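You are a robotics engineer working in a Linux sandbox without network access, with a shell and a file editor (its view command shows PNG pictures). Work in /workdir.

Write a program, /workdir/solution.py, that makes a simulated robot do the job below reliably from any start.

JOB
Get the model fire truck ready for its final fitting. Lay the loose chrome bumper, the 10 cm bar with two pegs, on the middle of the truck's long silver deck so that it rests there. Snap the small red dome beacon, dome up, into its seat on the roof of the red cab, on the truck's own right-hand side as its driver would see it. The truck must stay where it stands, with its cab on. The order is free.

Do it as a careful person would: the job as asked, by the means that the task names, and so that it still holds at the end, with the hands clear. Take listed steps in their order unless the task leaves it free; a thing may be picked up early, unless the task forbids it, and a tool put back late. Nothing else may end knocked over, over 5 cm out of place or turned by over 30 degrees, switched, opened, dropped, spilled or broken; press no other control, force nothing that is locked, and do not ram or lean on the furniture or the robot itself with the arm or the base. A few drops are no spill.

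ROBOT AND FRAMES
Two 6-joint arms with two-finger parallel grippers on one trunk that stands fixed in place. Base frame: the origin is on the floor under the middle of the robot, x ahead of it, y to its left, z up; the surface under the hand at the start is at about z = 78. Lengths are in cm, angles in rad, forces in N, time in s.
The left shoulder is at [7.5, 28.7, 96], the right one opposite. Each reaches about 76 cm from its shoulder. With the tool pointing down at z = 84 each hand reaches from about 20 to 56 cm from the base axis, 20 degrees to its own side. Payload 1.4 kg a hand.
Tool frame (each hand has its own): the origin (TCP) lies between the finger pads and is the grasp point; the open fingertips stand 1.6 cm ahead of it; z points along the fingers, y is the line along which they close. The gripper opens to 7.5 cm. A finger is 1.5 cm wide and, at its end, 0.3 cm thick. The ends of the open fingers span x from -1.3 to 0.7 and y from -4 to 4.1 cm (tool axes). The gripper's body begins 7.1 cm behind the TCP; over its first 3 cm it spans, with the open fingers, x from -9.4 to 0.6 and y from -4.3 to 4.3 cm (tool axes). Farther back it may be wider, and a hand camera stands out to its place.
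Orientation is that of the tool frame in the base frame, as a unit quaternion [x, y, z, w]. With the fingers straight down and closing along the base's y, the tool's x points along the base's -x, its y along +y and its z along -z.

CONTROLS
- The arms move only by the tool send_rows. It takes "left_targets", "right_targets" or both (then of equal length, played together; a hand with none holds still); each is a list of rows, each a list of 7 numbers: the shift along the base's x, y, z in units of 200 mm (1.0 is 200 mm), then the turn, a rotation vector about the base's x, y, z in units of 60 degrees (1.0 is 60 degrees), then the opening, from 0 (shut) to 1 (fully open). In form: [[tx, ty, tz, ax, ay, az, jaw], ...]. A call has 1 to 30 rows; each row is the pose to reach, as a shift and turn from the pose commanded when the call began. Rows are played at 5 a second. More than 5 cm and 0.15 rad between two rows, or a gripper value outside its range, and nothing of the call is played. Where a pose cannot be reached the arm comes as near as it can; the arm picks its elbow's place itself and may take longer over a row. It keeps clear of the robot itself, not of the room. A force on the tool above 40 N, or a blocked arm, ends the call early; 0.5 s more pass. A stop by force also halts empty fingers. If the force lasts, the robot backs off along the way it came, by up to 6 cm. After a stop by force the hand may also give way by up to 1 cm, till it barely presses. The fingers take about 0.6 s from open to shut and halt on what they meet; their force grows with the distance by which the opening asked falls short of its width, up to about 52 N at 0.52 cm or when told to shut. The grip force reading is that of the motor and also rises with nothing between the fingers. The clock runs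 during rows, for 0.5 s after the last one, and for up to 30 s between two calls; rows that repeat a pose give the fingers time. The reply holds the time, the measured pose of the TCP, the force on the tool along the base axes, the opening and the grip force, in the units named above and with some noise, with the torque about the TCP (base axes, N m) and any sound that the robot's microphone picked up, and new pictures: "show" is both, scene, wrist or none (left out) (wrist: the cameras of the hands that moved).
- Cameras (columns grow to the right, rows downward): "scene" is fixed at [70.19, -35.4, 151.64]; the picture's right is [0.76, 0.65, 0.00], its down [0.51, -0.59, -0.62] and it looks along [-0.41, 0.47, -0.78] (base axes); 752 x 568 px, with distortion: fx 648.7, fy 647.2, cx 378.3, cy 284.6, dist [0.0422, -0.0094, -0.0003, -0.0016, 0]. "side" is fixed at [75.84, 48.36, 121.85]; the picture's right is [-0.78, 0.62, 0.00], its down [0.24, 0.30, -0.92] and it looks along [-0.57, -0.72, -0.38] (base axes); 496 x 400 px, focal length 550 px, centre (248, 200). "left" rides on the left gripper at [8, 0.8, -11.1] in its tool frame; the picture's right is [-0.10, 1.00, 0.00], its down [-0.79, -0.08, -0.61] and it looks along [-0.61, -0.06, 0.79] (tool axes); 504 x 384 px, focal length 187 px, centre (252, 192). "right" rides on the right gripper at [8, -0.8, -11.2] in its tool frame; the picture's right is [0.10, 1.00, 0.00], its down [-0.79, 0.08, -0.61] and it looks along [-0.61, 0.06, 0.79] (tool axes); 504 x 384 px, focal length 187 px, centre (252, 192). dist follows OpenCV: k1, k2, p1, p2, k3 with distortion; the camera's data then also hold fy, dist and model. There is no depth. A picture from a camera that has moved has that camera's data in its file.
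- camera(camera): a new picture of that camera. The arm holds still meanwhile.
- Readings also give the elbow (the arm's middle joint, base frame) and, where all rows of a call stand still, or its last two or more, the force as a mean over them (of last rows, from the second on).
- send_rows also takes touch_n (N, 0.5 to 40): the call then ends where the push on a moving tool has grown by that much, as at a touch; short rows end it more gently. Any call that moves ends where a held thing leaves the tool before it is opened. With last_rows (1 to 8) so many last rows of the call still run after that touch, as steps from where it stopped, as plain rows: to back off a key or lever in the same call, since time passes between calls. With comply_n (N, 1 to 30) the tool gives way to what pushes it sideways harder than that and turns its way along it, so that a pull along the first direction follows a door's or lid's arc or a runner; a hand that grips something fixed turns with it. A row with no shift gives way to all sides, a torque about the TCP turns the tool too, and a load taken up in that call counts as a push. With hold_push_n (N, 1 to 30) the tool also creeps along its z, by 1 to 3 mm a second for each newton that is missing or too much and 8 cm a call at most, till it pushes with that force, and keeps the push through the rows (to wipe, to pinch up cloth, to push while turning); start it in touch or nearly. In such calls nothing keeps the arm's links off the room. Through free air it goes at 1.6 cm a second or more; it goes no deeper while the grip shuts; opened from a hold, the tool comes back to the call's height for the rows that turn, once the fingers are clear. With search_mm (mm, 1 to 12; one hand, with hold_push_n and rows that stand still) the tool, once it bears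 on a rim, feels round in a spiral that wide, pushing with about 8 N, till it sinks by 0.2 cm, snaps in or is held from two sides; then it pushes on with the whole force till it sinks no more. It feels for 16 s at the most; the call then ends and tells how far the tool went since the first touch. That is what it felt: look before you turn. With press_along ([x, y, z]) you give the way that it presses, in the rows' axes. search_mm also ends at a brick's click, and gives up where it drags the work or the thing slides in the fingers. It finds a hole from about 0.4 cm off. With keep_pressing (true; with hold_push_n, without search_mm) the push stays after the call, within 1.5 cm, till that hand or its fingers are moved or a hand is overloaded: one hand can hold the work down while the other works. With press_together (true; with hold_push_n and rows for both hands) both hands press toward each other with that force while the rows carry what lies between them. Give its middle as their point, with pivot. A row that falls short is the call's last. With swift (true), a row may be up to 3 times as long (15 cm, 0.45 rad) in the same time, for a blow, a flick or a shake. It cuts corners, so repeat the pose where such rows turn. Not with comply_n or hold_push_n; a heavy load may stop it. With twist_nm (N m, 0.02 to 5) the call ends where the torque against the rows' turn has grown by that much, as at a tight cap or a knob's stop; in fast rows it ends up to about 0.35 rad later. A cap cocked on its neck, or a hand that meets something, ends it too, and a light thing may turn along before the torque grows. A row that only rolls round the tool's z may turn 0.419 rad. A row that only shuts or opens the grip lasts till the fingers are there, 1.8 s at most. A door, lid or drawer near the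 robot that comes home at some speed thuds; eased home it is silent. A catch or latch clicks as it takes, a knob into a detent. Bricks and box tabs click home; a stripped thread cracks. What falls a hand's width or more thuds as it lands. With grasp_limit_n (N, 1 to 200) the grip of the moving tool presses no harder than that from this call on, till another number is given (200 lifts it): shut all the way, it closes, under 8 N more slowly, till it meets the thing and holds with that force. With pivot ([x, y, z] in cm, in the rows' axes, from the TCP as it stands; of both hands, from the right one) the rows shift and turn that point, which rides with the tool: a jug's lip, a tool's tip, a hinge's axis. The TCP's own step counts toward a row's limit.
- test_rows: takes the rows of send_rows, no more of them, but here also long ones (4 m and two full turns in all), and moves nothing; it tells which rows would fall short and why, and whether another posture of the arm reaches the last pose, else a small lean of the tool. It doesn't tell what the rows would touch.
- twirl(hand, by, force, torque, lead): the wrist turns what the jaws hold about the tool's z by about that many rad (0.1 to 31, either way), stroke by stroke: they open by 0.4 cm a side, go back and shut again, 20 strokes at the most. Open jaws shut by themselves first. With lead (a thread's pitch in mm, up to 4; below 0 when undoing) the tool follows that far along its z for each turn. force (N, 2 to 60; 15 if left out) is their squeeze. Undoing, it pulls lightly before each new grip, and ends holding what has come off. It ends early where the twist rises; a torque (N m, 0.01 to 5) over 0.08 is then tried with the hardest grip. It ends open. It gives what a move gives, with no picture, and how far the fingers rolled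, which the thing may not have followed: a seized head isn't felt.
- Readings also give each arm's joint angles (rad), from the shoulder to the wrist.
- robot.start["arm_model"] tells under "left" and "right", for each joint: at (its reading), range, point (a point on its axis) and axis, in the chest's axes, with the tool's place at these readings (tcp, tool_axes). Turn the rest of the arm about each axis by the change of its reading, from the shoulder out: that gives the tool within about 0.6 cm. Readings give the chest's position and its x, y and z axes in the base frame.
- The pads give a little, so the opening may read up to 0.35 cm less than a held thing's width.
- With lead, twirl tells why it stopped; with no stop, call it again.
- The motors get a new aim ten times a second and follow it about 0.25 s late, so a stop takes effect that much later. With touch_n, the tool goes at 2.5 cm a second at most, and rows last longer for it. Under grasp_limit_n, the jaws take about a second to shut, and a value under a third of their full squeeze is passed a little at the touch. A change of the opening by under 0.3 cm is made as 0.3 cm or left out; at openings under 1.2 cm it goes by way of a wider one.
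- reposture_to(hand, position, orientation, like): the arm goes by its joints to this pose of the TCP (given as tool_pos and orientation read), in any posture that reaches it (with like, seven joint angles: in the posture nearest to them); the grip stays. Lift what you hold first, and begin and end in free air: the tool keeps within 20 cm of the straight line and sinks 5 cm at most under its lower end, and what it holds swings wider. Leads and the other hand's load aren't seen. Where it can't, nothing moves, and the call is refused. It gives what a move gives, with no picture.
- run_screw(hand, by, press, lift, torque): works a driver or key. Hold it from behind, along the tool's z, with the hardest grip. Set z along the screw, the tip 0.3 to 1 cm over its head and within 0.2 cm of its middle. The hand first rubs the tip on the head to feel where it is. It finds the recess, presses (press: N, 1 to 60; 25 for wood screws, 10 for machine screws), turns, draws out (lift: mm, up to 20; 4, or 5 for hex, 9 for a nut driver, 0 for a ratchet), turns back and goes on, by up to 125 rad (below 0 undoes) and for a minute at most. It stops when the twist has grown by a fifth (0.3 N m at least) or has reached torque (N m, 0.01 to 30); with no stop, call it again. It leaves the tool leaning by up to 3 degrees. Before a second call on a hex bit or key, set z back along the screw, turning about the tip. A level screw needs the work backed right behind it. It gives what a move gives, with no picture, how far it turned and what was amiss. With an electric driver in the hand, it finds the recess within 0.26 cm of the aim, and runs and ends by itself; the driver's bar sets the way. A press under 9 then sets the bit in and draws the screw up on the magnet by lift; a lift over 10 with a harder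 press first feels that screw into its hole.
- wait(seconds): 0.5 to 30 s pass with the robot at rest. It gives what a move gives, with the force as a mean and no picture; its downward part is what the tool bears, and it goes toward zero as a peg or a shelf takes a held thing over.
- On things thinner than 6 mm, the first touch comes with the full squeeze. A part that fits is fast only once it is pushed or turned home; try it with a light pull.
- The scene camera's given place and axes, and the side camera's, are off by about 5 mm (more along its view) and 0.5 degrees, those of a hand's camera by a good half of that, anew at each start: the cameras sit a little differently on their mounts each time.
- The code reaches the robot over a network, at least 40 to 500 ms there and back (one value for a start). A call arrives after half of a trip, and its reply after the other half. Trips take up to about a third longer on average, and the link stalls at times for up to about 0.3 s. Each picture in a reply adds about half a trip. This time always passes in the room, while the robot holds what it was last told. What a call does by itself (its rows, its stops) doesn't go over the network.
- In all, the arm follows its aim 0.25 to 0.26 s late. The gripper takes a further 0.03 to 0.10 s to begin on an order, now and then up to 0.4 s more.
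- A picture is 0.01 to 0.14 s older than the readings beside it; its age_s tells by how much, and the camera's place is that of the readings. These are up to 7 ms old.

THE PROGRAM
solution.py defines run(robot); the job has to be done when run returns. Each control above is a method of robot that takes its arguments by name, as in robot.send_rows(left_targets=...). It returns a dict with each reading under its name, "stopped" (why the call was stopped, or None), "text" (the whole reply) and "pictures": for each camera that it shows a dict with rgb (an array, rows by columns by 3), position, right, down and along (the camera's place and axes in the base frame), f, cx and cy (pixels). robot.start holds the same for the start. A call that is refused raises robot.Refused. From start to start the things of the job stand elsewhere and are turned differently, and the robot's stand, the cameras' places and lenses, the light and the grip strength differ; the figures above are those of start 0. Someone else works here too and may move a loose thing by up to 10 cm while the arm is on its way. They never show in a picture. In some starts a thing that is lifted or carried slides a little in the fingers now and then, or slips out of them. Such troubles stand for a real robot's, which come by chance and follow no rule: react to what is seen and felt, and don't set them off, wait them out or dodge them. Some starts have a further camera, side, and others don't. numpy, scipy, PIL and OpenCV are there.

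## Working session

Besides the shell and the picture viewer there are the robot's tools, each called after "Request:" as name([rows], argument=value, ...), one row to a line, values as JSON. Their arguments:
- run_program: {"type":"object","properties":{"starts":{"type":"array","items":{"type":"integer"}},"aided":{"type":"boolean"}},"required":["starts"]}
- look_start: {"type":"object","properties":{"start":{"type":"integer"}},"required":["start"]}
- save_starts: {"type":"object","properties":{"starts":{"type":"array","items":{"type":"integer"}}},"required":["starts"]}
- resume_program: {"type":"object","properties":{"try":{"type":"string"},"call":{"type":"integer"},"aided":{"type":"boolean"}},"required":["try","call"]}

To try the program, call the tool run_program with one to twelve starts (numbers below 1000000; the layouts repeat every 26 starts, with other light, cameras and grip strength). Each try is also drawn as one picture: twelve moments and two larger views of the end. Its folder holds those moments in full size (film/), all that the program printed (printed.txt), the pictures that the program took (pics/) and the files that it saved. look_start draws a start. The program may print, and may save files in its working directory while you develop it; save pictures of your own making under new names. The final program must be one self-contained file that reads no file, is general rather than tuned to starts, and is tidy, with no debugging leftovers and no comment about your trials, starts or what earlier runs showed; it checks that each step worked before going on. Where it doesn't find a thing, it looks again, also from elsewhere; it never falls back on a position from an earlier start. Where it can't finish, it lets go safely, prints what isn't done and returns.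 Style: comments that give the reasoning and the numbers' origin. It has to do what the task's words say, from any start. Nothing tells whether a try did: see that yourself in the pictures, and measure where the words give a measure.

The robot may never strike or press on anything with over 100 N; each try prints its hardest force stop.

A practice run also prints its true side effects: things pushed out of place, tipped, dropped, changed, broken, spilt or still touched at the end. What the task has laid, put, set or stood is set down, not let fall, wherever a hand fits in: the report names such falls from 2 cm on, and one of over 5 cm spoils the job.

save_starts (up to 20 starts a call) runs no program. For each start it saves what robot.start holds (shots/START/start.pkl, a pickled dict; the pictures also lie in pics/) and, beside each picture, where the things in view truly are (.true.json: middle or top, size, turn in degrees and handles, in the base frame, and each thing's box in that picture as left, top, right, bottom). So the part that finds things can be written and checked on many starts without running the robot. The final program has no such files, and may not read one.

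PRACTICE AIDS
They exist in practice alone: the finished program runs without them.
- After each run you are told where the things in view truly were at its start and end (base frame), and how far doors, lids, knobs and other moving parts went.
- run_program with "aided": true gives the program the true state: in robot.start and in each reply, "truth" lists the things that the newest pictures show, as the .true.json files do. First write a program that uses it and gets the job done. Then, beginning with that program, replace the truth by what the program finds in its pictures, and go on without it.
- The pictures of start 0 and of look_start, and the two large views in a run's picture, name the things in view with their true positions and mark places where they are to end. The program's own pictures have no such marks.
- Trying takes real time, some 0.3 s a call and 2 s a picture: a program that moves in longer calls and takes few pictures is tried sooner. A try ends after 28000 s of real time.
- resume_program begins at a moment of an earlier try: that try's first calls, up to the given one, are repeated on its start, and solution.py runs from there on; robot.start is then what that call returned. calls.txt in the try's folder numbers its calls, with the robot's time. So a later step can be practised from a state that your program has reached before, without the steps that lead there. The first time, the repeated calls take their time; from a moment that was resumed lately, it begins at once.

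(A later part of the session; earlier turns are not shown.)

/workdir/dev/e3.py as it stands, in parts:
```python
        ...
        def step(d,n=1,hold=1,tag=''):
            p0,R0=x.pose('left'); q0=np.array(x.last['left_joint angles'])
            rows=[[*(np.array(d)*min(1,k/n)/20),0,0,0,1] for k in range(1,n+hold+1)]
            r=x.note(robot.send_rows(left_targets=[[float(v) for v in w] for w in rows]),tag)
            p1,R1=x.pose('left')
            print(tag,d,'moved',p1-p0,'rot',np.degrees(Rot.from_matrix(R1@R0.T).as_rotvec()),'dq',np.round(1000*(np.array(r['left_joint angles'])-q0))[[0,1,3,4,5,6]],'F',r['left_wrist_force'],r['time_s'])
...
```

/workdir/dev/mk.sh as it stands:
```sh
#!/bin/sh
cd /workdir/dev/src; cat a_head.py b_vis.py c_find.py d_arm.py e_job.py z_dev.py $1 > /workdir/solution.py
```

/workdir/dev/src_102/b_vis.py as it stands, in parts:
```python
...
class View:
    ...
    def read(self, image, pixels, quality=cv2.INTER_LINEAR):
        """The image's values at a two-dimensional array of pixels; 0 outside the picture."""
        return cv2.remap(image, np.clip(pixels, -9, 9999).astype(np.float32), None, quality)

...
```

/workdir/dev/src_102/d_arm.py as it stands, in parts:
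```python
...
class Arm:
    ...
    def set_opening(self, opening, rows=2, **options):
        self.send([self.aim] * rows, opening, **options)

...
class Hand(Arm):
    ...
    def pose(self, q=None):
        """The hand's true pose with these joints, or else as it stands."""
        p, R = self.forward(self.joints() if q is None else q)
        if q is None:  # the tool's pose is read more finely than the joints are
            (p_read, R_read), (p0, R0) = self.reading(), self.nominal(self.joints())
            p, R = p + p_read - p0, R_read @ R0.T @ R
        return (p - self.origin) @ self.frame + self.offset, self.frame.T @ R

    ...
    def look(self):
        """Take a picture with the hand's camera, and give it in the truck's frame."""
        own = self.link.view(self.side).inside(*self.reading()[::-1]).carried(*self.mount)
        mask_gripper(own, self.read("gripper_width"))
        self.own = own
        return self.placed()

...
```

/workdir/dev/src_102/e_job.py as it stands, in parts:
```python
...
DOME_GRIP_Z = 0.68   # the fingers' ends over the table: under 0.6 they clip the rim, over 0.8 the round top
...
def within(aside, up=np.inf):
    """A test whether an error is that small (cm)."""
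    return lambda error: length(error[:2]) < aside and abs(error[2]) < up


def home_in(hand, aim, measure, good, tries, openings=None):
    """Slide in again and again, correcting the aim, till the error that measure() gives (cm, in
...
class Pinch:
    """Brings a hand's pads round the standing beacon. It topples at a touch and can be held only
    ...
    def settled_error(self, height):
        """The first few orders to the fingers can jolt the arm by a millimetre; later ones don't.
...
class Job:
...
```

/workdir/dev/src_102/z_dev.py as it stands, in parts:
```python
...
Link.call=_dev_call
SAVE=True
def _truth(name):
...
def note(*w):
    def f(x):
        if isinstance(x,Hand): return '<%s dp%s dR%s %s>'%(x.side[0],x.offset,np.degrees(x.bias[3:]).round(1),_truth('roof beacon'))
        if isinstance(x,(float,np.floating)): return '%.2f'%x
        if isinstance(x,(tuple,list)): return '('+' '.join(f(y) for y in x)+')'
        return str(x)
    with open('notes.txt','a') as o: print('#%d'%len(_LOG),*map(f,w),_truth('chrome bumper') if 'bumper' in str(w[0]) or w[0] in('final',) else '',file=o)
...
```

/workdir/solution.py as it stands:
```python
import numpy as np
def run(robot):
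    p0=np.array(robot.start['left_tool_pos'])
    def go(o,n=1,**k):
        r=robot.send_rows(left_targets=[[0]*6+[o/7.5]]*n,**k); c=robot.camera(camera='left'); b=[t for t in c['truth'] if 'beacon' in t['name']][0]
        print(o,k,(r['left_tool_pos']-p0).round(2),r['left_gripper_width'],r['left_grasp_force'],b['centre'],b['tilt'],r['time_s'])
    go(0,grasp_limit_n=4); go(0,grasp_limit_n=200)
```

```bash
cd /workdir/runs; grep -h "EXP" 06[3-8]_*/notes.txt | cut -c1-200 | head -60; grep -l EXP 0*/notes.txt | tr '\n' ' '; grep -n "grasp_limit" 039*/solution.py 027*/solution.py | head -5 | cut -c1-220
```

```text
#36 EXP 0.62 0.63 35.9 [-0.02  0.01  0.03] be[12.  -2.8 78.6] t0 y-90 be[11.9 -2.7 78.7] t12 y-93 be[10.3 -1.  78.5] t116 y-144 
#46 EXP 0.58 0.63 29.3 [ 0.15 -0.12  0.17] be[12.  -2.8 78.6] t0 y-90 be[12.1 -2.8 78.6] t5 y-90 be[12.7 -5.1 78.5] t83 y149 
#86 EXP 0.57 0.02 0.1 [ 0.14 -0.05  0.27] be[12.4 -4.4 78.4] t100 y-30 be[12.4 -4.5 78.4] t100 y-30 be[12.4 -4.5 78.4] t100 y-30 
#120 EXP 0.37 0.0 32.9 [ 0.17 -0.05  0.24] be[12.4 -4.5 78.4] t100 y-30 be[12.6 -4.5 78.4] t100 y-139 be[12.6 -4.5 78.4] t100 y-139 
#148 EXP 0.66 0.0 38.8 [ 0.03 -0.04  0.05] be[12.6 -4.5 78.4] t100 y-139 be[12.6 -4.5 78.4] t100 y-137 be[12.6 -4.5 78.4] t100 y-137 
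#172 EXP 0.70 0.0 23.4 [ 0.01 -0.    0.02] be[12.6 -4.5 78.4] t100 y-137 be[12.6 -4.5 78.4] t100 y-137 be[12.6 -4.5 78.4] t100 y-137 
#236 EXP 0.87 0.0 11.9 [ 0.11  0.11 -0.14] be[12.6 -4.5 78.4] t100 y-137 be[ 8.5 -7.7 78.5] t124 y123 be[ 8.  -6.6 78.5] t103 y-110 
#29 EXP 0.56 0.62 33.3 [0.01 0.02 0.01] be[12.  -2.8 78.6] t0 y-90 be[12.  -2.8 78.6] t7 y-92 be[11.5 -2.1 78.5] t108 y-160 
#77 EXP 0.51 0.0 36.3 [-0.01 -0.02  0.01] be[11.5 -2.2 78.4] t100 y-148 be[11.5 -2.2 78.4] t100 y-148 be[11.5 -2.2 78.4] t100 y-148 
#85 EXP 0.34 0.0 8.6 [-0.01  0.07  0.29] be[11.5 -2.2 78.4] t100 y-148 be[11.6 -2.2 78.4] t100 y-149 be[11.6 -2.2 78.4] t100 y-149 
#109 EXP 0.57 0.0 44.6 [0.01 0.   0.04] be[11.6 -2.2 78.4] t100 y-149 be[11.6 -2.2 78.4] t100 y-149 be[11.6 -2.2 78.4] t100 y-149 
#115 EXP 0.68 0.0 5.1 [0.   0.   0.01] be[11.6 -2.2 78.4] t100 y-149 be[11.6 -2.2 78.4] t100 y-149 be[11.6 -2.2 78.4] t100 y-149 
#133 EXP 0.82 0.0 19.2 [ 0.   -0.01  0.01] be[11.6 -2.2 78.4] t100 y-149 be[11.6 -2.2 78.4] t100 y-149 be[11.6 -2.2 78.4] t100 y-149 
#139 EXP 0.95 0.0 9.8 [ 0.03 -0.01  0.02] be[11.6 -2.2 78.4] t100 y-149 be[11.6 -2.2 78.4] t100 y-149 be[11.6 -2.2 78.4] t100 y-149 
#151 EXP 0.61 0.0 6.4 [-0.    0.01 -0.01] be[11.6 -2.2 78.4] t100 y-149 be[11.6 -2.2 78.4] t100 y-149 be[11.6 -2.2 78.4] t100 y-149 
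#161 EXP full 0.73 0.0 0.0 [-0.02 -0.   -0.05] [-0.02 -0.   -0.05] be[11.6 -2.2 78.4] t100 y-149 be[11.6 -2.2 78.4] t100 y-149 be[11.6 -2.2 78.4] t100 y-149 
#34 EXP 0.61 0.62 43.9 [0.02 0.   0.02] be[12.  -2.8 78.6] t0 y-90 be[12.1 -2.8 78.6] t7 y-89 be[11.8 -2.8 78.5] t36 y-84 
#50 EXP 0.49 0.0 28.8 [-0.01 -0.04  0.01] be[11.8 -2.8 78.5] t36 y-84 be[13.5 -4.7 78.6] t142 y161 be[13.8 -5.1 78.5] t97 y-145 
#68 EXP 0.39 0.0 42.0 [ 0.01 -0.01  0.03] be[13.7 -5.1 78.5] t104 y-153 be[14.4 -5.3 78.5] t102 y-178 be[14.4 -5.3 78.5] t104 y-180 
#106 EXP 0.57 0.0 45.9 [ 0.03 -0.02  0.11] be[14.4 -5.3 78.5] t104 y-180 be[14.3 -5.3 78.4] t100 y-172 be[14.3 -5.3 78.4] t100 y-172 
#118 EXP 0.68 0.0 12.0 [-0.    0.06 -0.11] be[14.3 -5.3 78.4] t100 y-172 be[14.3 -5.3 78.4] t100 y-172 be[14.3 -5.3 78.4] t100 y-172 
#134 EXP 0.76 0.03 0.0 [-0.    0.02  0.  ] be[14.3 -5.3 78.4] t100 y-172 be[14.3 -5.3 78.4] t100 y-172 be[14.3 -5.3 78.4] t100 y-172 
#140 EXP 0.94 0.0 29.7 [ 0.   -0.02  0.  ] be[14.3 -5.3 78.4] t100 y-172 be[14.3 -5.3 78.4] t100 y-172 be[14.3 -5.3 78.4] t100 y-172 
#146 EXP 0.56 0.0 10.7 [0.02 0.05 0.01] be[14.3 -5.3 78.4] t100 y-172 be[14.3 -5.3 78.4] t100 y-172 be[14.3 -5.3 78.4] t100 y-172 
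#160 EXP full 0.68 0.0 0.0 [ 0.   -0.03  0.02] [ 0.   -0.03  0.01] be[14.3 -5.3 78.4] t100 y-172 be[14.3 -5.3 78.4] t100 y-172 be[14.3 -5.3 78.4] t100 y-172 
#280 EXP plain 10/0.02 -1/0.01 0/0.00 -4/0.00 -16/0.16 -53/0.26 39/-0.17 -7/-0.01 
#280 EXP same 2/0.00 0/0.01 -2/0.00 0/0.00 -1/0.01 2/0.01 0/0.00 6/0.00 
#280 EXP tiny -28/0.28 33/-0.08 17/0.01 -24/0.31 17/0.00 7/0.00 -29/0.01 -1/0.00 
#280 EXP second 20/-0.03 -6/-0.01 28/0.02 5/0.00 19/-0.30 -3/0.04 2/-0.01 -5/0.00 
#280 EXP touch -9/-0.30 41/-0.29 14/0.01 -17/-0.02 13/0.01 17/-0.38 38/-0.08 12/0.01 
#280 EXP comply -7/-0.01 -13/-0.01 -26/-0.03 7/-0.13 23/0.02 7/-0.17 11/-0.05 -37/0.25 
#280 EXP swift 10/0.00 -27/-0.05 11/0.02 0/-0.39 11/0.00 6/-0.04 -7/0.04 -3/0.00 
#280 EXP twist -11/0.50 -3/0.00 -4/0.00 14/0.01 18/0.02 17/-0.12 -16/-0.02 1/0.00 
#104 EXP z 0.16 f -0.01 jump 0.01 0.00 w 0.59 0.59  t0 y-90  t1 y-90 open 0.05 be[12.  -2.8 78.6] t0 y-90 
#113 EXP z 0.20 f -0.04 jump 0.02 0.00 w 0.58 0.58  t0 y-89  t0 y-89 open 0.04 be[12.  -2.8 78.6] t0 y-89 
#126 EXP z 0.03 f 0.04 jump 0.00 -0.02 w 0.59 0.59  t2 y-90  t2 y-90 open 0.01 be[12.  -2.9 78.6] t0 y-90 
#141 EXP z 0.15 f -0.07 jump -0.01 0.00 w 0.59 0.59  t0 y-89  t0 y-90 open 0.01 be[12.  -2.8 78.6] t0 y-90 
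#166 EXP z 0.01 f 0.06 jump 0.00 -0.01 w 0.59 0.61  t2 y-90  t2 y-90 open 0.01 be[11.   0.1 78.5] t105 y-12 
#41 EXP z 0.11 f 0.08 jump 0.01 0.02 w 0.59 0.58  t0 y-90  t0 y-90 open 0.01 be[12.  -2.8 78.6] t0 y-90 
#68 EXP z 0.17 f 0.03 jump -0.04 0.02 w 0.58 0.58  t1 y-90  t1 y-90 open 0.11 be[12.  -2.8 78.6] t0 y-90 
#95 EXP z 0.02 f -0.06 jump 0.01 0.00 w 0.61 0.61  t3 y-91  t2 y-91 open 0.04 be[12.1 -2.8 78.6] t0 y-91 
#170 EXP z 0.25 f 0.08 jump 0.07 0.09 w 0.0 0.0 163(old) 163(old) open 0.02 be[ 28.  -36.3  78.8] t104 y163(old) 
#34 EXP z 0.06 f -0.06 jump 0.03 0.08 w 0.59 0.59  t0 y-90  t0 y-90 open 0.02 be[12.1 -2.8 78.6] t0 y-90 
#45 EXP z 0.21 f -0.06 jump -0.03 0.00 w 0.56 0.56  t0 y-90  t0 y-90 open 0.02 be[12.1 -2.8 78.6] t0 y-90 
#62 EXP z 0.05 f -0.02 jump 0.02 0.01 w 0.59 0.59  t2 y-90  t2 y-90 open 0.15 be[12.2 -2.8 78.6] t0 y-90 
#115 EXP z 0.18 f -0.04 jump 0.01 0.04 w 0.56 0.56  t0 y-90  t0 y-90 open 0.00 be[12.2 -2.9 78.6] t0 y-90 
#146 EXP z -0.01 f 0.03 jump -0.03 0.00 w 0.62 0.62  t2 y-91  t2 y-91 open 0.05 be[12.3 -2.9 78.6] t0 y-91 
#155 EXP z 0.12 f -0.04 jump -0.02 -0.01 w 0.62 0.62  t1 y-92  t1 y-92 open 0.05 be[12.2 -2.9 78.6] t0 y-92 
#180 EXP z 0.30 f 0.09 jump -0.02 0.01 w 0.62 0.62  t0 y-91  t0 y-91 open 0.09 be[12.3 -2.9 78.6] t0 y-91 
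#211 EXP z -0.01 f 0.00 jump 0.23 0.40 w 0.59 0.62  t1 y-91  t1 y-91 open 0.31 be[12.3 -2.1 78.4] t100 y158 
#32 EXP z 0.09 f -0.01 jump 0.07 0.01 w 0.59 0.59  t0 y-90  t0 y-90 open 0.05 be[12.  -2.9 78.6] t0 y-90 
#45 EXP z 0.13 f -0.03 jump -0.03 -0.01 w 0.59 0.59  t0 y-90  t0 y-91 open 0.02 be[12.  -2.9 78.6] t0 y-91 
#54 EXP z -0.00 f -0.06 jump -0.01 0.00 w 0.61 0.59  t3 y-91  t2 y-91 open 0.00 be[12.  -2.8 78.6] t1 y-91 
065_start106/notes.txt 065_start110/notes.txt 065_start120/notes.txt 065_start121/notes.txt 066_start110/notes.txt 068_start110/notes.txt 068_start120/notes.txt 068_start121/notes.txt 068_start122/notes.txt 039_start1/solution.py:1108:                        else: link.call('send_rows',left_targets=r,**({'grasp_limit_n':100} if variant=='limitjaw' else {}))
027_start5/solution.py:201:            a.send([a.aim],opening=w0,grasp_limit_n=lim); a.slide_in(aim,way,3,1); p1=a.read('tool_pos'); t=d.link.state['time_s']
027_start5/solution.py:202:            a.send([a.aim],opening=w1,grasp_limit_n=lim); C.append(10*(a.read('tool_pos')-p1))
```

```bash
cd /workdir/dev; cat > xc.py <<'E'

# test hook: alternate plain and gentle closings till the beacon falls
class Done(Exception): pass
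def _close(self,aim):
    hand=self.hand; rng=np.random.default_rng(int(abs(hand.offset[0])*1e4)); first=rng.integers(2)
    for k in range(26):
        mode=(k+first)%2; grow=1+k/26
        def good(error):
            p,R=hand.pose(); x,y,z=R.T@(self.dome-p)
            steady=len(self.sags)>2 and self.sags[-1]<np.median(self.sags)+0.06
            return steady and abs(y)<0.07*grow and within(0.15*grow,0.08*grow)(error)
        self.centred=good
        last=[0]
        def measure():
            last[0]=self.settled_error(DOME_GRIP_Z); return last[0]
        aim,there=home_in(hand,aim,measure,good,60,(2.6,1.6))
        if not there: break
        p,R=hand.pose(); at=R.T@(self.dome-p)
        if mode: hand.set_opening(0,1,grasp_limit_n=4)
        else: hand.set_opening(0,1)
        w1,f1,j=float(hand.read('gripper_width')),float(hand.read('grasp_force')),hand.pose()[0]-p
        if mode: hand.set_opening(0,1,grasp_limit_n=200)
        hand.look(); b=_S['roof beacon']; w2=float(hand.read('gripper_width')); t2=b['tilt'] if b['n']==len(_LOG) else 999
        note('EXP',['plain','gentle'][mode],at,-last[0][2],j,w1,f1,w2,t2)
        if w2<0.35 or t2>40: break
        hand.set_opening(0,1,grasp_limit_n=5); hand.set_opening(1.6,1,grasp_limit_n=200); hand.look()
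        if _S['roof beacon']['tilt']>20: note('fell on opening'); break
    raise Done
Pinch.close=_close
Job.hold_truck=lambda self,hand:None
Job.persist=lambda self,step,n: step()
_run3=run
def run(robot):
    try: _run3(robot)
    except (Done,Trouble) as e: note('end',repr(e))
E
./mk.sh ../xc.py; sed -i 's/^SAVE=True/SAVE=False/' ../solution.py
```

```text
(no output)
```

Request:
run_program(starts=[205,192,209,210,211,212,214,215,216,217,218,219], aided=true)

```text
start 205: the program ran to its end; ended at 220 s after 157 calls; force stops 0; side effects: none; picture: runs/108_start205/film.png
truly, at the start (base frame, cm): chrome bumper middle [57.4, -19.8, 79.2], turned 20.0 degrees; truck deck top [45.2, -3.8, 83.8], turned -90.0 degrees; truck cab middle [45.0, 14.8, 83.8], turned -90.0 degrees; front left wheel middle [40.8, 12.5, 80.1], turned to -0.0 degrees (shut 0.0, open 360.0); boom rest middle [45.0, 7.3, 85.1], turned -90.0 degrees; model fire truck middle [44.9, -2.9, 82.1], turned -90.0 degrees; front right wheel middle [49.2, 12.5, 80.1], turned to -0.0 degrees (shut 0.0, open 360.0); roof beacon middle [57.0, 12.0, 78.6], turned -90.0 degrees; rear left wheel middle [41.5, -15.4, 80.1], turned to -0.0 degrees (shut 0.0, open 360.0); rear right wheel middle [48.4, -15.4, 80.1], turned to -0.0 degrees (shut 0.0, open 360.0); wax tin middle [65.5, -43.0, 78.7], turned -90.0 degrees
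truly, at the end (base frame, cm): chrome bumper middle [57.4, -19.8, 79.2], turned 20.0 degrees; truck deck top [45.2, -3.8, 83.8], turned -90.0 degrees; truck cab middle [45.0, 14.8, 83.8], turned -90.0 degrees; roof beacon middle [56.7, 11.9, 78.5], turned -88.0 degrees; front right wheel middle [49.2, 12.5, 80.1], turned to -0.0 degrees (shut 0.0, open 360.0); boom rest middle [45.0, 7.3, 85.1], turned -90.0 degrees; model fire truck middle [44.9, -2.9, 82.1], turned -90.0 degrees; mirror stay middle [83.7, 20.0, 78.4], turned -90.0 degrees; rear right wheel middle [48.4, -15.4, 80.1], turned to -0.0 degrees (shut 0.0, open 360.0); mirror head middle [85.2, 18.0, 78.5], turned -90.0 degrees; ladder bracket middle [86.0, 7.6, 78.5], turned 129.0 degrees; mirror stay middle [86.7, 16.6, 78.5], turned -90.0 degrees; mirror stay middle [87.0, 19.6, 78.5], turned -90.0 degrees; rear left wheel middle [41.5, -15.4, 80.1], turned to -0.0 degrees (shut 0.0, open 360.0); paper towel middle [93.3, 9.6, 78.3], its own corners [[82.6, 22.6, 78.3], [83.6, -4.1, 78.7], [104.0, -4.0, 78.3], [103.1, 23.5, 78.3]], 100% lying open; tub lid middle [89.9, 30.5, 78.6], turned -90.0 degrees
truly, parts that move: front left wheel turns from 0 (shut) to 360 (open) degrees: -0 at the start, -0 to -0 on the way, -0 at the end; front right wheel turns from 0 (shut) to 360 (open) degrees: -0 at the start, -0 to -0 on the way, -0 at the end; rear left wheel turns from 0 (shut) to 360 (open) degrees: -0 at the start, -0 to -0 on the way, -0 at the end; rear right wheel turns from 0 (shut) to 360 (open) degrees: -0 at the start, -0 to -0 on the way, -0 at the end; magnifier head turns from -15 (shut) to 60 (open) degrees: -0 at the start, -0 to -0 on the way, -0 at the end

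start 192: the program ran to its end; ended at 166 s after 153 calls; force stops 0; side effects: none; picture: runs/108_start192/film.png
truly, at the start (base frame, cm): chrome bumper middle [57.3, -10.0, 79.3], turned 146.0 degrees; truck deck top [45.2, -8.8, 83.8], turned -90.0 degrees; truck cab middle [45.0, 9.8, 83.8], turned -90.0 degrees; rear left wheel middle [41.5, -20.4, 80.1], turned to -0.0 degrees (shut 0.0, open 360.0); model fire truck middle [44.9, -7.9, 82.1], turned -90.0 degrees; boom rest middle [45.0, 2.3, 85.1], turned -90.0 degrees; rear right wheel middle [48.4, -20.4, 80.1], turned to -0.0 degrees (shut 0.0, open 360.0); front left wheel middle [40.8, 7.5, 80.1], turned to -0.0 degrees (shut 0.0, open 360.0); front right wheel middle [49.2, 7.5, 80.1], turned to -0.0 degrees (shut 0.0, open 360.0); roof beacon middle [57.0, 7.0, 78.6], turned -90.0 degrees
truly, at the end (base frame, cm): chrome bumper middle [57.3, -10.0, 79.3], turned 146.0 degrees; truck deck top [45.2, -8.8, 83.8], turned -90.0 degrees; truck cab middle [45.0, 9.8, 83.8], turned -90.0 degrees; roof beacon middle [57.0, 7.1, 78.5], turned -86.0 degrees; front right wheel middle [49.2, 7.5, 80.1], turned to -0.0 degrees (shut 0.0, open 360.0); boom rest middle [45.0, 2.3, 85.1], turned -90.0 degrees; model fire truck middle [44.9, -7.9, 82.1], turned -90.0 degrees; mirror stay middle [83.7, 15.0, 78.4], turned -90.0 degrees; mirror head middle [85.2, 13.0, 78.5], turned -90.0 degrees; rear right wheel middle [48.4, -20.4, 80.1], turned to -0.0 degrees (shut 0.0, open 360.0); ladder bracket middle [86.0, 2.6, 78.5], turned 129.0 degrees; mirror stay middle [86.7, 11.6, 78.5], turned -90.0 degrees; mirror stay middle [87.0, 14.6, 78.5], turned -90.0 degrees; rear left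 wheel middle [41.5, -20.4, 80.1], turned to -0.0 degrees (shut 0.0, open 360.0); paper towel middle [93.3, 4.6, 78.3], its own corners [[82.6, 17.6, 78.3], [83.6, -9.1, 78.7], [104.0, -9.0, 78.3], [103.1, 18.5, 78.3]], 100% lying open; paper towel middle [95.3, 5.6, 78.4], its own corners [[85.8, 19.3, 78.4], [84.3, -7.7, 78.4], [104.7, -8.6, 78.4], [106.0, 19.7, 78.3]], 100% lying open
truly, parts that move: rear left wheel turns from 0 (shut) to 360 (open) degrees: -0 at the start, -0 to -0 on the way, -0 at the end; rear right wheel turns from 0 (shut) to 360 (open) degrees: -0 at the start, -0 to -0 on the way, -0 at the end; front left wheel turns from 0 (shut) to 360 (open) degrees: -0 at the start, -0 to -0 on the way, -0 at the end; front right wheel turns from 0 (shut) to 360 (open) degrees: -0 at the start, -0 to -0 on the way, -0 at the end

start 209: the program ran to its end; ended at 57 s after 42 calls; force stops 0; side effects: none; picture: runs/108_start209/film.png
truly, at the start (base frame, cm): chrome bumper middle [56.3, -9.4, 79.2], turned 9.0 degrees; truck deck top [45.2, -8.8, 83.8], turned -90.0 degrees; truck cab middle [45.0, 9.8, 83.8], turned -90.0 degrees; front left wheel middle [40.8, 7.5, 80.1], turned to -0.0 degrees (shut 0.0, open 360.0); boom rest middle [45.0, 2.3, 85.1], turned -90.0 degrees; front right wheel middle [49.2, 7.5, 80.1], turned to -0.0 degrees (shut 0.0, open 360.0); model fire truck middle [44.9, -7.9, 82.1], turned -90.0 degrees; rear left wheel middle [41.5, -20.4, 80.1], turned to -0.0 degrees (shut 0.0, open 360.0); roof beacon middle [57.0, 7.0, 78.6], turned -90.0 degrees; rear right wheel middle [48.4, -20.4, 80.1], turned to -0.0 degrees (shut 0.0, open 360.0); wax tin middle [65.5, -48.0, 78.7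], turned -90.0 degrees
truly, at the end (base frame, cm): chrome bumper middle [56.3, -9.4, 79.2], turned 9.0 degrees; truck deck top [45.2, -8.8, 83.8], turned -90.0 degrees; truck cab middle [45.0, 9.8, 83.8], turned -90.0 degrees; roof beacon middle [56.8, 7.0, 78.5], turned -85.0 degrees; front right wheel middle [49.2, 7.5, 80.1], turned to -0.0 degrees (shut 0.0, open 360.0); boom rest middle [45.0, 2.3, 85.1], turned -90.0 degrees; model fire truck middle [44.9, -7.9, 82.1], turned -90.0 degrees; mirror stay middle [83.7, 15.0, 78.4], turned -90.0 degrees; mirror head middle [85.2, 13.0, 78.5], turned -90.0 degrees; rear right wheel middle [48.4, -20.4, 80.1], turned to -0.0 degrees (shut 0.0, open 360.0); ladder bracket middle [86.0, 2.6, 78.5], turned 129.0 degrees; mirror stay middle [86.7, 11.6, 78.5], turned -90.0 degrees; mirror stay middle [87.0, 14.6, 78.5], turned -90.0 degrees; rear left wheel middle [41.5, -20.4, 80.1], turned to -0.0 degrees (shut 0.0, open 360.0); paper towel middle [93.3, 4.6, 78.3], its own corners [[82.6, 17.6, 78.3], [83.6, -9.1, 78.7], [104.0, -9.0, 78.3], [103.1, 18.5, 78.3]], 100% lying open; tub lid middle [89.8, 25.5, 78.6], turned -90.0 degrees
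truly, parts that move: front left wheel turns from 0 (shut) to 360 (open) degrees: -0 at the start, -0 to -0 on the way, -0 at the end; front right wheel turns from 0 (shut) to 360 (open) degrees: -0 at the start, -0 to -0 on the way, -0 at the end; rear left wheel turns from 0 (shut) to 360 (open) degrees: -0 at the start, -0 to -0 on the way, -0 at the end; rear right wheel turns from 0 (shut) to 360 (open) degrees: -0 at the start, -0 to -0 on the way, -0 at the end

start 210: the program ran to its end; ended at 77 s after 60 calls; force stops 0; side effects: none; picture: runs/108_start210/film.png
truly, at the start (base frame, cm): chrome bumper middle [52.1, -7.6, 79.4], turned 147.0 degrees; truck deck top [40.2, -8.8, 83.8], turned -90.0 degrees; truck cab middle [40.0, 9.8, 83.8], turned -90.0 degrees; front left wheel middle [35.8, 7.5, 80.1], turned to -0.0 degrees (shut 0.0, open 360.0); boom rest middle [40.0, 2.3, 85.1], turned -90.0 degrees; rear left wheel middle [36.5, -20.4, 80.1], turned to -0.0 degrees (shut 0.0, open 360.0); model fire truck middle [39.9, -7.9, 82.1], turned -90.0 degrees; rear right wheel middle [43.4, -20.4, 80.1], turned to -0.0 degrees (shut 0.0, open 360.0); front right wheel middle [44.2, 7.5, 80.1], turned to -0.0 degrees (shut 0.0, open 360.0); roof beacon middle [52.0, 7.0, 78.6], turned -90.0 degrees
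truly, at the end (base frame, cm): chrome bumper middle [52.1, -7.6, 79.4], turned 147.0 degrees; truck deck top [40.2, -8.8, 83.8], turned -90.0 degrees; truck cab middle [40.0, 9.8, 83.8], turned -90.0 degrees; roof beacon middle [51.8, 7.0, 78.5], turned -85.0 degrees; front right wheel middle [44.2, 7.5, 80.1], turned to -0.0 degrees (shut 0.0, open 360.0); boom rest middle [40.0, 2.3, 85.1], turned -90.0 degrees; model fire truck middle [39.9, -7.9, 82.1], turned -90.0 degrees; mirror stay middle [78.7, 15.0, 78.4], turned -90.0 degrees; rear right wheel middle [43.4, -20.4, 80.1], turned to -0.0 degrees (shut 0.0, open 360.0); mirror head middle [80.2, 13.0, 78.5], turned -90.0 degrees; ladder bracket middle [81.0, 2.6, 78.5], turned 129.0 degrees; mirror stay middle [81.7, 11.6, 78.5], turned -90.0 degrees; ladder bracket middle [81.3, -1.1, 78.5], turned -98.0 degrees; mirror stay middle [82.0, 14.6, 78.5], turned -90.0 degrees; rear left wheel middle [36.5, -20.4, 80.1], turned to -0.0 degrees (shut 0.0, open 360.0); ladder bracket middle [81.4, -3.4, 78.5], turned 63.0 degrees
truly, parts that move: front left wheel turns from 0 (shut) to 360 (open) degrees: -0 at the start, -0 to -0 on the way, -0 at the end; rear left wheel turns from 0 (shut) to 360 (open) degrees: -0 at the start, -0 to -0 on the way, -0 at the end; rear right wheel turns from 0 (shut) to 360 (open) degrees: -0 at the start, -0 to -0 on the way, -0 at the end; front right wheel turns from 0 (shut) to 360 (open) degrees: -0 at the start, -0 to -0 on the way, -0 at the end; clothes peg leg turns from 0 (shut) to 14 (open) degrees: -0 at the start, -0 to -0 on the way, -0 at the end

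start 211: the program ran to its end; ended at 81 s after 63 calls; force stops 0; side effects: beacon is still touched; picture: runs/108_start211/film.png
truly, at the start (base frame, cm): chrome bumper middle [51.8, -5.8, 79.4], turned -123.0 degrees; truck deck top [40.2, -8.8, 83.8], turned -90.0 degrees; truck cab middle [40.0, 9.8, 83.8], turned -90.0 degrees; front left wheel middle [35.8, 7.5, 80.1], turned to -0.0 degrees (shut 0.0, open 360.0); boom rest middle [40.0, 2.4, 85.1], turned -90.0 degrees; front right wheel middle [44.2, 7.5, 80.1], turned to -0.0 degrees (shut 0.0, open 360.0); rear left wheel middle [36.5, -20.4, 80.1], turned to -0.0 degrees (shut 0.0, open 360.0); model fire truck middle [39.9, -7.9, 82.1], turned -90.0 degrees; rear right wheel middle [43.4, -20.4, 80.1], turned to -0.0 degrees (shut 0.0, open 360.0); roof beacon middle [52.0, 7.0, 78.6], turned -90.0 degrees; wax tin middle [60.5, -48.0, 78.7], turned -90.0 degrees; dusting brush middle [55.7, -68.4, 78.5], turned -89.0 degrees; cement brush middle [59.5, -66.1, 78.3], turned -92.0 degrees
truly, at the end (base frame, cm): chrome bumper middle [51.8, -5.8, 79.4], turned -123.0 degrees; truck deck top [40.2, -8.8, 83.8], turned -90.0 degrees; truck cab middle [40.0, 9.8, 83.8], turned -90.0 degrees; roof beacon middle [51.8, 6.8, 78.5], turned -85.0 degrees; front right wheel middle [44.2, 7.5, 80.1], turned to -0.0 degrees (shut 0.0, open 360.0); boom rest middle [40.0, 2.4, 85.1], turned -90.0 degrees; model fire truck middle [39.9, -7.9, 82.1], turned -90.0 degrees; mirror stay middle [78.7, 15.0, 78.4], turned -90.0 degrees; rear right wheel middle [43.4, -20.4, 80.1], turned to -0.0 degrees (shut 0.0, open 360.0); mirror head middle [80.2, 13.0, 78.5], turned -90.0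 degrees; ladder bracket middle [81.0, 2.6, 78.5], turned 129.0 degrees; rear left wheel middle [36.5, -20.4, 80.1], turned to -0.0 degrees (shut 0.0, open 360.0); mirror stay middle [81.7, 11.6, 78.5], turned -90.0 degrees; ladder bracket middle [81.3, -1.1, 78.5], turned -98.0 degrees; mirror stay middle [82.0, 14.6, 78.5], turned -90.0 degrees; mirror stay middle [83.9, 10.9, 78.5], turned -90.0 degrees
truly, parts that move: front left wheel turns from 0 (shut) to 360 (open) degrees: -0 at the start, -0 to -0 on the way, -0 at the end; front right wheel turns from 0 (shut) to 360 (open) degrees: -0 at the start, -0 to -0 on the way, -0 at the end; rear left wheel turns from 0 (shut) to 360 (open) degrees: -0 at the start, -0 to -0 on the way, -0 at the end; rear right wheel turns from 0 (shut) to 360 (open) degrees: -0 at the start, -0 to -0 on the way, -0 at the end; clothes peg leg turns from 0 (shut) to 14 (open) degrees: -0 at the start, -0 to -0 on the way, -0 at the end

start 212: the program ran to its end; ended at 147 s after 129 calls; force stops 0; side effects: none; picture: runs/108_start212/film.png
truly, at the start (base frame, cm): chrome bumper middle [55.8, -24.8, 79.2], turned 24.0 degrees; truck deck top [45.2, -8.8, 83.8], turned -90.0 degrees; truck cab middle [45.0, 9.8, 83.8], turned -90.0 degrees; front left wheel middle [40.8, 7.5, 80.1], turned to -0.0 degrees (shut 0.0, open 360.0); boom rest middle [45.0, 2.3, 85.1], turned -90.0 degrees; model fire truck middle [44.9, -7.9, 82.1], turned -90.0 degrees; front right wheel middle [49.2, 7.5, 80.1], turned to -0.0 degrees (shut 0.0, open 360.0); rear left wheel middle [41.5, -20.4, 80.1], turned to -0.0 degrees (shut 0.0, open 360.0); roof beacon middle [57.0, 7.0, 78.6], turned -90.0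 degrees; rear right wheel middle [48.4, -20.4, 80.1], turned to -0.0 degrees (shut 0.0, open 360.0); wax tin middle [65.5, -48.0, 78.7], turned -90.0 degrees
truly, at the end (base frame, cm): chrome bumper middle [55.8, -24.8, 79.2], turned 24.0 degrees; truck deck top [45.2, -8.8, 83.8], turned -90.0 degrees; truck cab middle [45.0, 9.8, 83.8], turned -90.0 degrees; roof beacon middle [57.2, 7.4, 78.5], turned -89.0 degrees; front right wheel middle [49.2, 7.5, 80.1], turned to -0.0 degrees (shut 0.0, open 360.0); boom rest middle [45.0, 2.3, 85.1], turned -90.0 degrees; model fire truck middle [44.9, -7.9, 82.1], turned -90.0 degrees; mirror stay middle [83.7, 15.0, 78.4], turned -90.0 degrees; mirror head middle [85.2, 13.0, 78.5], turned -90.0 degrees; rear right wheel middle [48.4, -20.4, 80.1], turned to -0.0 degrees (shut 0.0, open 360.0); ladder bracket middle [86.0, 2.6, 78.5], turned 129.0 degrees; mirror stay middle [87.0, 14.6, 78.5], turned -90.0 degrees; rear left wheel middle [41.5, -20.4, 80.1], turned to -0.0 degrees (shut 0.0, open 360.0); paper towel middle [93.3, 4.6, 78.3], its own corners [[82.6, 17.6, 78.3], [83.6, -9.1, 78.7], [104.0, -9.0, 78.3], [103.1, 18.5, 78.3]], 100% lying open; paper towel middle [95.3, 5.6, 78.4], its own corners [[85.8, 19.3, 78.4], [84.3, -7.7, 78.4], [104.7, -8.6, 78.4], [106.0, 19.7, 78.3]], 100% lying open
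truly, parts that move: front left wheel turns from 0 (shut) to 360 (open) degrees: -0 at the start, -0 to -0 on the way, -0 at the end; front right wheel turns from 0 (shut) to 360 (open) degrees: -0 at the start, -0 to -0 on the way, -0 at the end; rear left wheel turns from 0 (shut) to 360 (open) degrees: -0 at the start, -0 to -0 on the way, -0 at the end; rear right wheel turns from 0 (shut) to 360 (open) degrees: -0 at the start, -0 to -0 on the way, -0 at the end; magnifier head turns from -15 (shut) to 60 (open) degrees: -0 at the start, -0 to -0 on the way, -0 at the end

start 214: the program ran to its end; ended at 94 s after 70 calls; force stops 0; side effects: none; picture: runs/108_start214/film.png
truly, at the start (base frame, cm): chrome bumper middle [58.6, -26.6, 79.3], turned -3.0 degrees; truck deck top [45.2, -8.8, 83.8], turned -90.0 degrees; truck cab middle [45.0, 9.8, 83.8], turned -90.0 degrees; front left wheel middle [40.8, 7.5, 80.1], turned to -0.0 degrees (shut 0.0, open 360.0); boom rest middle [45.0, 2.3, 85.1], turned -90.0 degrees; model fire truck middle [44.9, -7.9, 82.1], turned -90.0 degrees; front right wheel middle [49.2, 7.5, 80.1], turned to -0.0 degrees (shut 0.0, open 360.0); rear left wheel middle [41.5, -20.4, 80.1], turned to -0.0 degrees (shut 0.0, open 360.0); roof beacon middle [57.0, 7.0, 78.6], turned -90.0 degrees; rear right wheel middle [48.4, -20.4, 80.1], turned to -0.0 degrees (shut 0.0, open 360.0); wax tin middle [65.5, -48.0, 78.7], turned -90.0 degrees
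truly, at the end (base frame, cm): chrome bumper middle [58.6, -26.6, 79.3], turned -3.0 degrees; truck deck top [45.2, -8.8, 83.8], turned -90.0 degrees; truck cab middle [45.0, 9.8, 83.8], turned -90.0 degrees; roof beacon middle [56.7, 7.7, 78.5], turned -165.0 degrees; front right wheel middle [49.2, 7.5, 80.1], turned to -0.0 degrees (shut 0.0, open 360.0); boom rest middle [45.0, 2.3, 85.1], turned -90.0 degrees; model fire truck middle [44.9, -7.9, 82.1], turned -90.0 degrees; mirror stay middle [83.7, 15.0, 78.4], turned -90.0 degrees; mirror head middle [85.2, 13.0, 78.5], turned -90.0 degrees; rear right wheel middle [48.4, -20.4, 80.1], turned to -0.0 degrees (shut 0.0, open 360.0); ladder bracket middle [86.0, 2.6, 78.5], turned 129.0 degrees; mirror stay middle [86.7, 11.6, 78.5], turned -90.0 degrees; ladder bracket middle [86.3, -1.1, 78.5], turned -98.0 degrees; mirror stay middle [87.0, 14.6, 78.5], turned -90.0 degrees; ladder bracket middle [86.4, -3.4, 78.5], turned 63.0 degrees; rear left wheel middle [41.5, -20.4, 80.1], turned to -0.0 degrees (shut 0.0, open 360.0)
truly, parts that move: front left wheel turns from 0 (shut) to 360 (open) degrees: -0 at the start, -0 to -0 on the way, -0 at the end; front right wheel turns from 0 (shut) to 360 (open) degrees: -0 at the start, -0 to -0 on the way, -0 at the end; rear left wheel turns from 0 (shut) to 360 (open) degrees: -0 at the start, -0 to -0 on the way, -0 at the end; rear right wheel turns from 0 (shut) to 360 (open) degrees: -0 at the start, -0 to -0 on the way, -0 at the end

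start 215: the program ran to its end; ended at 57 s after 40 calls; force stops 0; side effects: none; picture: runs/108_start215/film.png
truly, at the start (base frame, cm): chrome bumper middle [56.9, 0.3, 79.4], turned -93.0 degrees; truck deck top [45.2, -3.8, 83.8], turned -90.0 degrees; truck cab middle [45.0, 14.8, 83.8], turned -90.0 degrees; front left wheel middle [40.8, 12.5, 80.1], turned to -0.0 degrees (shut 0.0, open 360.0); boom rest middle [45.0, 7.3, 85.1], turned -90.0 degrees; front right wheel middle [49.2, 12.5, 80.1], turned to -0.0 degrees (shut 0.0, open 360.0); model fire truck middle [44.9, -2.9, 82.1], turned -90.0 degrees; roof beacon middle [57.0, 12.0, 78.6], turned -90.0 degrees; rear left wheel middle [41.5, -15.4, 80.1], turned to -0.0 degrees (shut 0.0, open 360.0); rear right wheel middle [48.4, -15.4, 80.1], turned to -0.0 degrees (shut 0.0, open 360.0); wax tin middle [65.5, -43.0, 78.7], turned -90.0 degrees; dusting brush middle [60.7, -63.4, 78.5], turned -89.0 degrees
truly, at the end (base frame, cm): chrome bumper middle [56.9, 0.3, 79.4], turned -93.0 degrees; truck deck top [45.2, -3.8, 83.8], turned -90.0 degrees; truck cab middle [45.0, 14.8, 83.8], turned -90.0 degrees; roof beacon middle [57.3, 12.0, 78.5], turned -86.0 degrees; front right wheel middle [49.2, 12.5, 80.1], turned to -0.0 degrees (shut 0.0, open 360.0); boom rest middle [45.0, 7.3, 85.1], turned -90.0 degrees; model fire truck middle [44.9, -2.9, 82.1], turned -90.0 degrees; mirror stay middle [83.7, 20.0, 78.4], turned -90.0 degrees; rear right wheel middle [48.4, -15.4, 80.1], turned to -0.0 degrees (shut 0.0, open 360.0); mirror head middle [85.2, 18.0, 78.5], turned -90.0 degrees; ladder bracket middle [86.0, 7.6, 78.5], turned 129.0 degrees; mirror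 stay middle [86.7, 16.6, 78.5], turned -90.0 degrees; mirror stay middle [87.0, 19.6, 78.5], turned -90.0 degrees; rear left wheel middle [41.5, -15.4, 80.1], turned to -0.0 degrees (shut 0.0, open 360.0); putty stick middle [82.6, -13.6, 78.4], turned -90.0 degrees; paper towel middle [93.3, 9.6, 78.3], its own corners [[82.6, 22.6, 78.3], [83.6, -4.1, 78.7], [104.0, -4.0, 78.3], [103.1, 23.5, 78.3]], 100% lying open
truly, parts that move: front left wheel turns from 0 (shut) to 360 (open) degrees: -0 at the start, -0 to -0 on the way, -0 at the end; front right wheel turns from 0 (shut) to 360 (open) degrees: -0 at the start, -0 to -0 on the way, -0 at the end; rear left wheel turns from 0 (shut) to 360 (open) degrees: -0 at the start, -0 to -0 on the way, -0 at the end; rear right wheel turns from 0 (shut) to 360 (open) degrees: -0 at the start, -0 to -0 on the way, -0 at the end

start 216: the program ran to its end; ended at 72 s after 47 calls; force stops 0; side effects: none; picture: runs/108_start216/film.png
truly, at the start (base frame, cm): chrome bumper middle [57.3, -5.2, 79.2], turned -8.0 degrees; truck deck top [45.2, -8.8, 83.8], turned -90.0 degrees; truck cab middle [45.0, 9.8, 83.8], turned -90.0 degrees; model fire truck middle [44.9, -7.9, 82.1], turned -90.0 degrees; rear left wheel middle [41.5, -20.4, 80.1], turned to -0.0 degrees (shut 0.0, open 360.0); boom rest middle [45.0, 2.3, 85.1], turned -90.0 degrees; front left wheel middle [40.8, 7.5, 80.1], turned to -0.0 degrees (shut 0.0, open 360.0); rear right wheel middle [48.4, -20.4, 80.1], turned to -0.0 degrees (shut 0.0, open 360.0); front right wheel middle [49.2, 7.5, 80.1], turned to -0.0 degrees (shut 0.0, open 360.0); roof beacon middle [57.0, 7.0, 78.6], turned -90.0 degrees
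truly, at the end (base frame, cm): chrome bumper middle [57.3, -5.2, 79.2], turned -8.0 degrees; truck deck top [45.2, -8.8, 83.8], turned -90.0 degrees; truck cab middle [45.0, 9.8, 83.8], turned -90.0 degrees; roof beacon middle [55.1, 8.3, 78.5], turned -149.0 degrees; front right wheel middle [49.2, 7.5, 80.1], turned to -0.0 degrees (shut 0.0, open 360.0); boom rest middle [45.0, 2.3, 85.1], turned -90.0 degrees; model fire truck middle [44.9, -7.9, 82.1], turned -90.0 degrees; rear right wheel middle [48.4, -20.4, 80.1], turned to -0.0 degrees (shut 0.0, open 360.0); mirror head middle [85.2, 13.0, 78.5], turned -90.0 degrees; ladder bracket middle [86.0, 2.6, 78.5], turned 129.0 degrees; mirror stay middle [86.7, 11.6, 78.5], turned -90.0 degrees; mirror stay middle [87.0, 14.6, 78.5], turned -90.0 degrees; rear left wheel middle [41.5, -20.4, 80.1], turned to -0.0 degrees (shut 0.0, open 360.0); paper towel middle [93.3, 4.6, 78.3], its own corners [[82.6, 17.6, 78.3], [83.6, -9.1, 78.7], [104.0, -9.0, 78.3], [103.1, 18.5, 78.3]], 100% lying open; tub lid middle [89.8, 25.5, 78.6], turned -90.0 degrees; paper towel middle [95.3, 5.6, 78.4], its own corners [[85.8, 19.3, 78.4], [84.3, -7.7, 78.4], [104.7, -8.6, 78.4], [106.0, 19.7, 78.3]], 100% lying open
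truly, parts that move: rear left wheel turns from 0 (shut) to 360 (open) degrees: -0 at the start, -0 to -0 on the way, -0 at the end; front left wheel turns from 0 (shut) to 360 (open) degrees: -0 at the start, -0 to -0 on the way, -0 at the end; rear right wheel turns from 0 (shut) to 360 (open) degrees: -0 at the start, -0 to -0 on the way, -0 at the end; front right wheel turns from 0 (shut) to 360 (open) degrees: -0 at the start, -0 to -0 on the way, -0 at the end

start 217: the program ran to its end; ended at 239 s after 204 calls; force stops 0; side effects: none; picture: runs/108_start217/film.png
truly, at the start (base frame, cm): chrome bumper middle [52.1, -12.0, 79.4], turned 139.0 degrees; truck deck top [40.2, -3.8, 83.8], turned -90.0 degrees; truck cab middle [40.0, 14.8, 83.8], turned -90.0 degrees; boom rest middle [40.0, 7.4, 85.1], turned -90.0 degrees; front left wheel middle [35.8, 12.5, 80.1], turned to -0.0 degrees (shut 0.0, open 360.0); front right wheel middle [44.2, 12.5, 80.1], turned to -0.0 degrees (shut 0.0, open 360.0); model fire truck middle [39.9, -2.9, 82.1], turned -90.0 degrees; roof beacon middle [52.0, 12.0, 78.6], turned -90.0 degrees; rear left wheel middle [36.5, -15.4, 80.1], turned to -0.0 degrees (shut 0.0, open 360.0); rear right wheel middle [43.4, -15.4, 80.1], turned to -0.0 degrees (shut 0.0, open 360.0); wax tin middle [60.5, -43.0, 78.7], turned -90.0 degrees; dusting brush middle [55.7, -63.4, 78.5], turned -89.0 degrees; wide paint brush middle [63.0, -61.2, 78.4], turned -86.0 degrees
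truly, at the end (base frame, cm): chrome bumper middle [52.1, -12.0, 79.4], turned 139.0 degrees; truck deck top [40.2, -3.8, 83.8], turned -90.0 degrees; truck cab middle [40.0, 14.8, 83.8], turned -90.0 degrees; roof beacon middle [52.1, 12.2, 78.5], turned -88.0 degrees; front right wheel middle [44.2, 12.5, 80.1], turned to -0.0 degrees (shut 0.0, open 360.0); boom rest middle [40.0, 7.4, 85.1], turned -90.0 degrees; model fire truck middle [39.9, -2.9, 82.1], turned -90.0 degrees; mirror stay middle [78.7, 20.0, 78.4], turned -90.0 degrees; mirror head middle [80.2, 18.0, 78.5], turned -90.0 degrees; rear right wheel middle [43.4, -15.4, 80.1], turned to -0.0 degrees (shut 0.0, open 360.0); ladder bracket middle [81.0, 7.6, 78.5], turned 129.0 degrees; mirror stay middle [81.7, 16.6, 78.5], turned -90.0 degrees; ladder bracket middle [81.3, 3.9, 78.5], turned -98.0 degrees; ladder bracket middle [81.4, 1.6, 78.5], turned 63.0 degrees; rear left wheel middle [36.5, -15.4, 80.1], turned to -0.0 degrees (shut 0.0, open 360.0); mirror stay middle [83.9, 15.9, 78.5], turned -90.0 degrees
truly, parts that move: front left wheel turns from 0 (shut) to 360 (open) degrees: -0 at the start, -0 to -0 on the way, -0 at the end; front right wheel turns from 0 (shut) to 360 (open) degrees: -0 at the start, -0 to -0 on the way, -0 at the end; rear left wheel turns from 0 (shut) to 360 (open) degrees: -0 at the start, -0 to -0 on the way, -0 at the end; rear right wheel turns from 0 (shut) to 360 (open) degrees: -0 at the start, -0 to -0 on the way, -0 at the end; magnifier head turns from -15 (shut) to 60 (open) degrees: -0 at the start, -0 to -0 on the way, -0 at the end

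start 218: the program ran to its end; ended at 97 s after 57 calls; force stops 0; side effects: none; picture: runs/108_start218/film.png
truly, at the start (base frame, cm): chrome bumper middle [57.3, -10.0, 79.3], turned 146.0 degrees; truck deck top [45.2, -8.8, 83.8], turned -90.0 degrees; truck cab middle [45.0, 9.8, 83.8], turned -90.0 degrees; front left wheel middle [40.8, 7.5, 80.1], turned to -0.0 degrees (shut 0.0, open 360.0); boom rest middle [45.0, 2.3, 85.1], turned -90.0 degrees; front right wheel middle [49.2, 7.5, 80.1], turned to -0.0 degrees (shut 0.0, open 360.0); model fire truck middle [44.9, -7.9, 82.1], turned -90.0 degrees; roof beacon middle [57.0, 7.0, 78.6], turned -90.0 degrees; rear left wheel middle [41.5, -20.4, 80.1], turned to -0.0 degrees (shut 0.0, open 360.0); rear right wheel middle [48.4, -20.4, 80.1], turned to -0.0 degrees (shut 0.0, open 360.0); wax tin middle [65.5, -48.0, 78.7], turned -90.0 degrees
truly, at the end (base frame, cm): chrome bumper middle [57.3, -10.0, 79.3], turned 146.0 degrees; truck deck top [45.2, -8.8, 83.8], turned -90.0 degrees; truck cab middle [45.0, 9.8, 83.8], turned -90.0 degrees; roof beacon middle [57.3, 7.0, 78.5], turned -86.0 degrees; front right wheel middle [49.2, 7.5, 80.1], turned to -0.0 degrees (shut 0.0, open 360.0); boom rest middle [45.0, 2.3, 85.1], turned -90.0 degrees; front left wheel middle [40.8, 7.5, 80.1], turned to -0.0 degrees (shut 0.0, open 360.0); model fire truck middle [44.9, -7.9, 82.1], turned -90.0 degrees; mirror stay middle [83.7, 15.0, 78.4], turned -90.0 degrees; rear right wheel middle [48.4, -20.4, 80.1], turned to -0.0 degrees (shut 0.0, open 360.0); mirror head middle [85.2, 13.0, 78.5], turned -90.0 degrees; ladder bracket middle [86.0, 2.6, 78.5], turned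 129.0 degrees; mirror stay middle [86.7, 11.6, 78.5], turned -90.0 degrees; mirror stay middle [87.0, 14.6, 78.5], turned -90.0 degrees; rear left wheel middle [41.5, -20.4, 80.1], turned to -0.0 degrees (shut 0.0, open 360.0); paper towel middle [93.3, 4.6, 78.3], its own corners [[82.6, 17.6, 78.3], [83.6, -9.1, 78.7], [104.0, -9.0, 78.3], [103.1, 18.5, 78.3]], 100% lying open
truly, parts that move: front left wheel turns from 0 (shut) to 360 (open) degrees: -0 at the start, -0 to -0 on the way, -0 at the end; front right wheel turns from 0 (shut) to 360 (open) degrees: -0 at the start, -0 to -0 on the way, -0 at the end; rear left wheel turns from 0 (shut) to 360 (open) degrees: -0 at the start, -0 to -0 on the way, -0 at the end; rear right wheel turns from 0 (shut) to 360 (open) degrees: -0 at the start, -0 to -0 on the way, -0 at the end

start 219: the program ran to its end; ended at 73 s after 53 calls; force stops 0; side effects: none; picture: runs/108_start219/film.png
truly, at the start (base frame, cm): chrome bumper middle [51.5, -19.3, 79.2], turned -30.0 degrees; truck deck top [40.2, -3.8, 83.8], turned -90.0 degrees; truck cab middle [40.0, 14.8, 83.8], turned -90.0 degrees; boom rest middle [40.0, 7.3, 85.1], turned -90.0 degrees; front left wheel middle [35.8, 12.5, 80.1], turned to -0.0 degrees (shut 0.0, open 360.0); front right wheel middle [44.2, 12.5, 80.1], turned to -0.0 degrees (shut 0.0, open 360.0); model fire truck middle [39.9, -2.9, 82.1], turned -90.0 degrees; roof beacon middle [52.0, 12.0, 78.6], turned -90.0 degrees; rear left wheel middle [36.5, -15.4, 80.1], turned to -0.0 degrees (shut 0.0, open 360.0); rear right wheel middle [43.4, -15.4, 80.1], turned to -0.0 degrees (shut 0.0, open 360.0); wax tin middle [60.5, -43.0, 78.7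], turned -90.0 degrees; dusting brush middle [55.7, -63.4, 78.5], turned -89.0 degrees; cement brush middle [59.5, -61.1, 78.3], turned -92.0 degrees
truly, at the end (base frame, cm): chrome bumper middle [51.5, -19.3, 79.2], turned -30.0 degrees; truck deck top [40.2, -3.8, 83.8], turned -90.0 degrees; truck cab middle [40.0, 14.8, 83.8], turned -90.0 degrees; roof beacon middle [52.0, 12.4, 78.5], turned -102.0 degrees; front right wheel middle [44.2, 12.5, 80.1], turned to -0.0 degrees (shut 0.0, open 360.0); boom rest middle [40.0, 7.3, 85.1], turned -90.0 degrees; model fire truck middle [39.9, -2.9, 82.1], turned -90.0 degrees; mirror stay middle [78.7, 20.0, 78.4], turned -90.0 degrees; rear right wheel middle [43.4, -15.4, 80.1], turned to -0.0 degrees (shut 0.0, open 360.0); mirror head middle [80.2, 18.0, 78.5], turned -90.0 degrees; ladder bracket middle [81.0, 7.6, 78.5], turned 129.0 degrees; mirror stay middle [81.7, 16.6, 78.5], turned -90.0 degrees; ladder bracket middle [81.3, 3.9, 78.5], turned -98.0 degrees; mirror stay middle [82.0, 19.6, 78.5], turned -90.0 degrees; ladder bracket middle [81.4, 1.6, 78.5], turned 63.0 degrees; rear left wheel middle [36.5, -15.4, 80.1], turned to -0.0 degrees (shut 0.0, open 360.0)
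truly, parts that move: front left wheel turns from 0 (shut) to 360 (open) degrees: -0 at the start, -0 to -0 on the way, -0 at the end; front right wheel turns from 0 (shut) to 360 (open) degrees: -0 at the start, -0 to -0 on the way, -0 at the end; rear left wheel turns from 0 (shut) to 360 (open) degrees: -0 at the start, -0 to -0 on the way, -0 at the end; rear right wheel turns from 0 (shut) to 360 (open) degrees: -0 at the start, -0 to -0 on the way, -0 at the end
```

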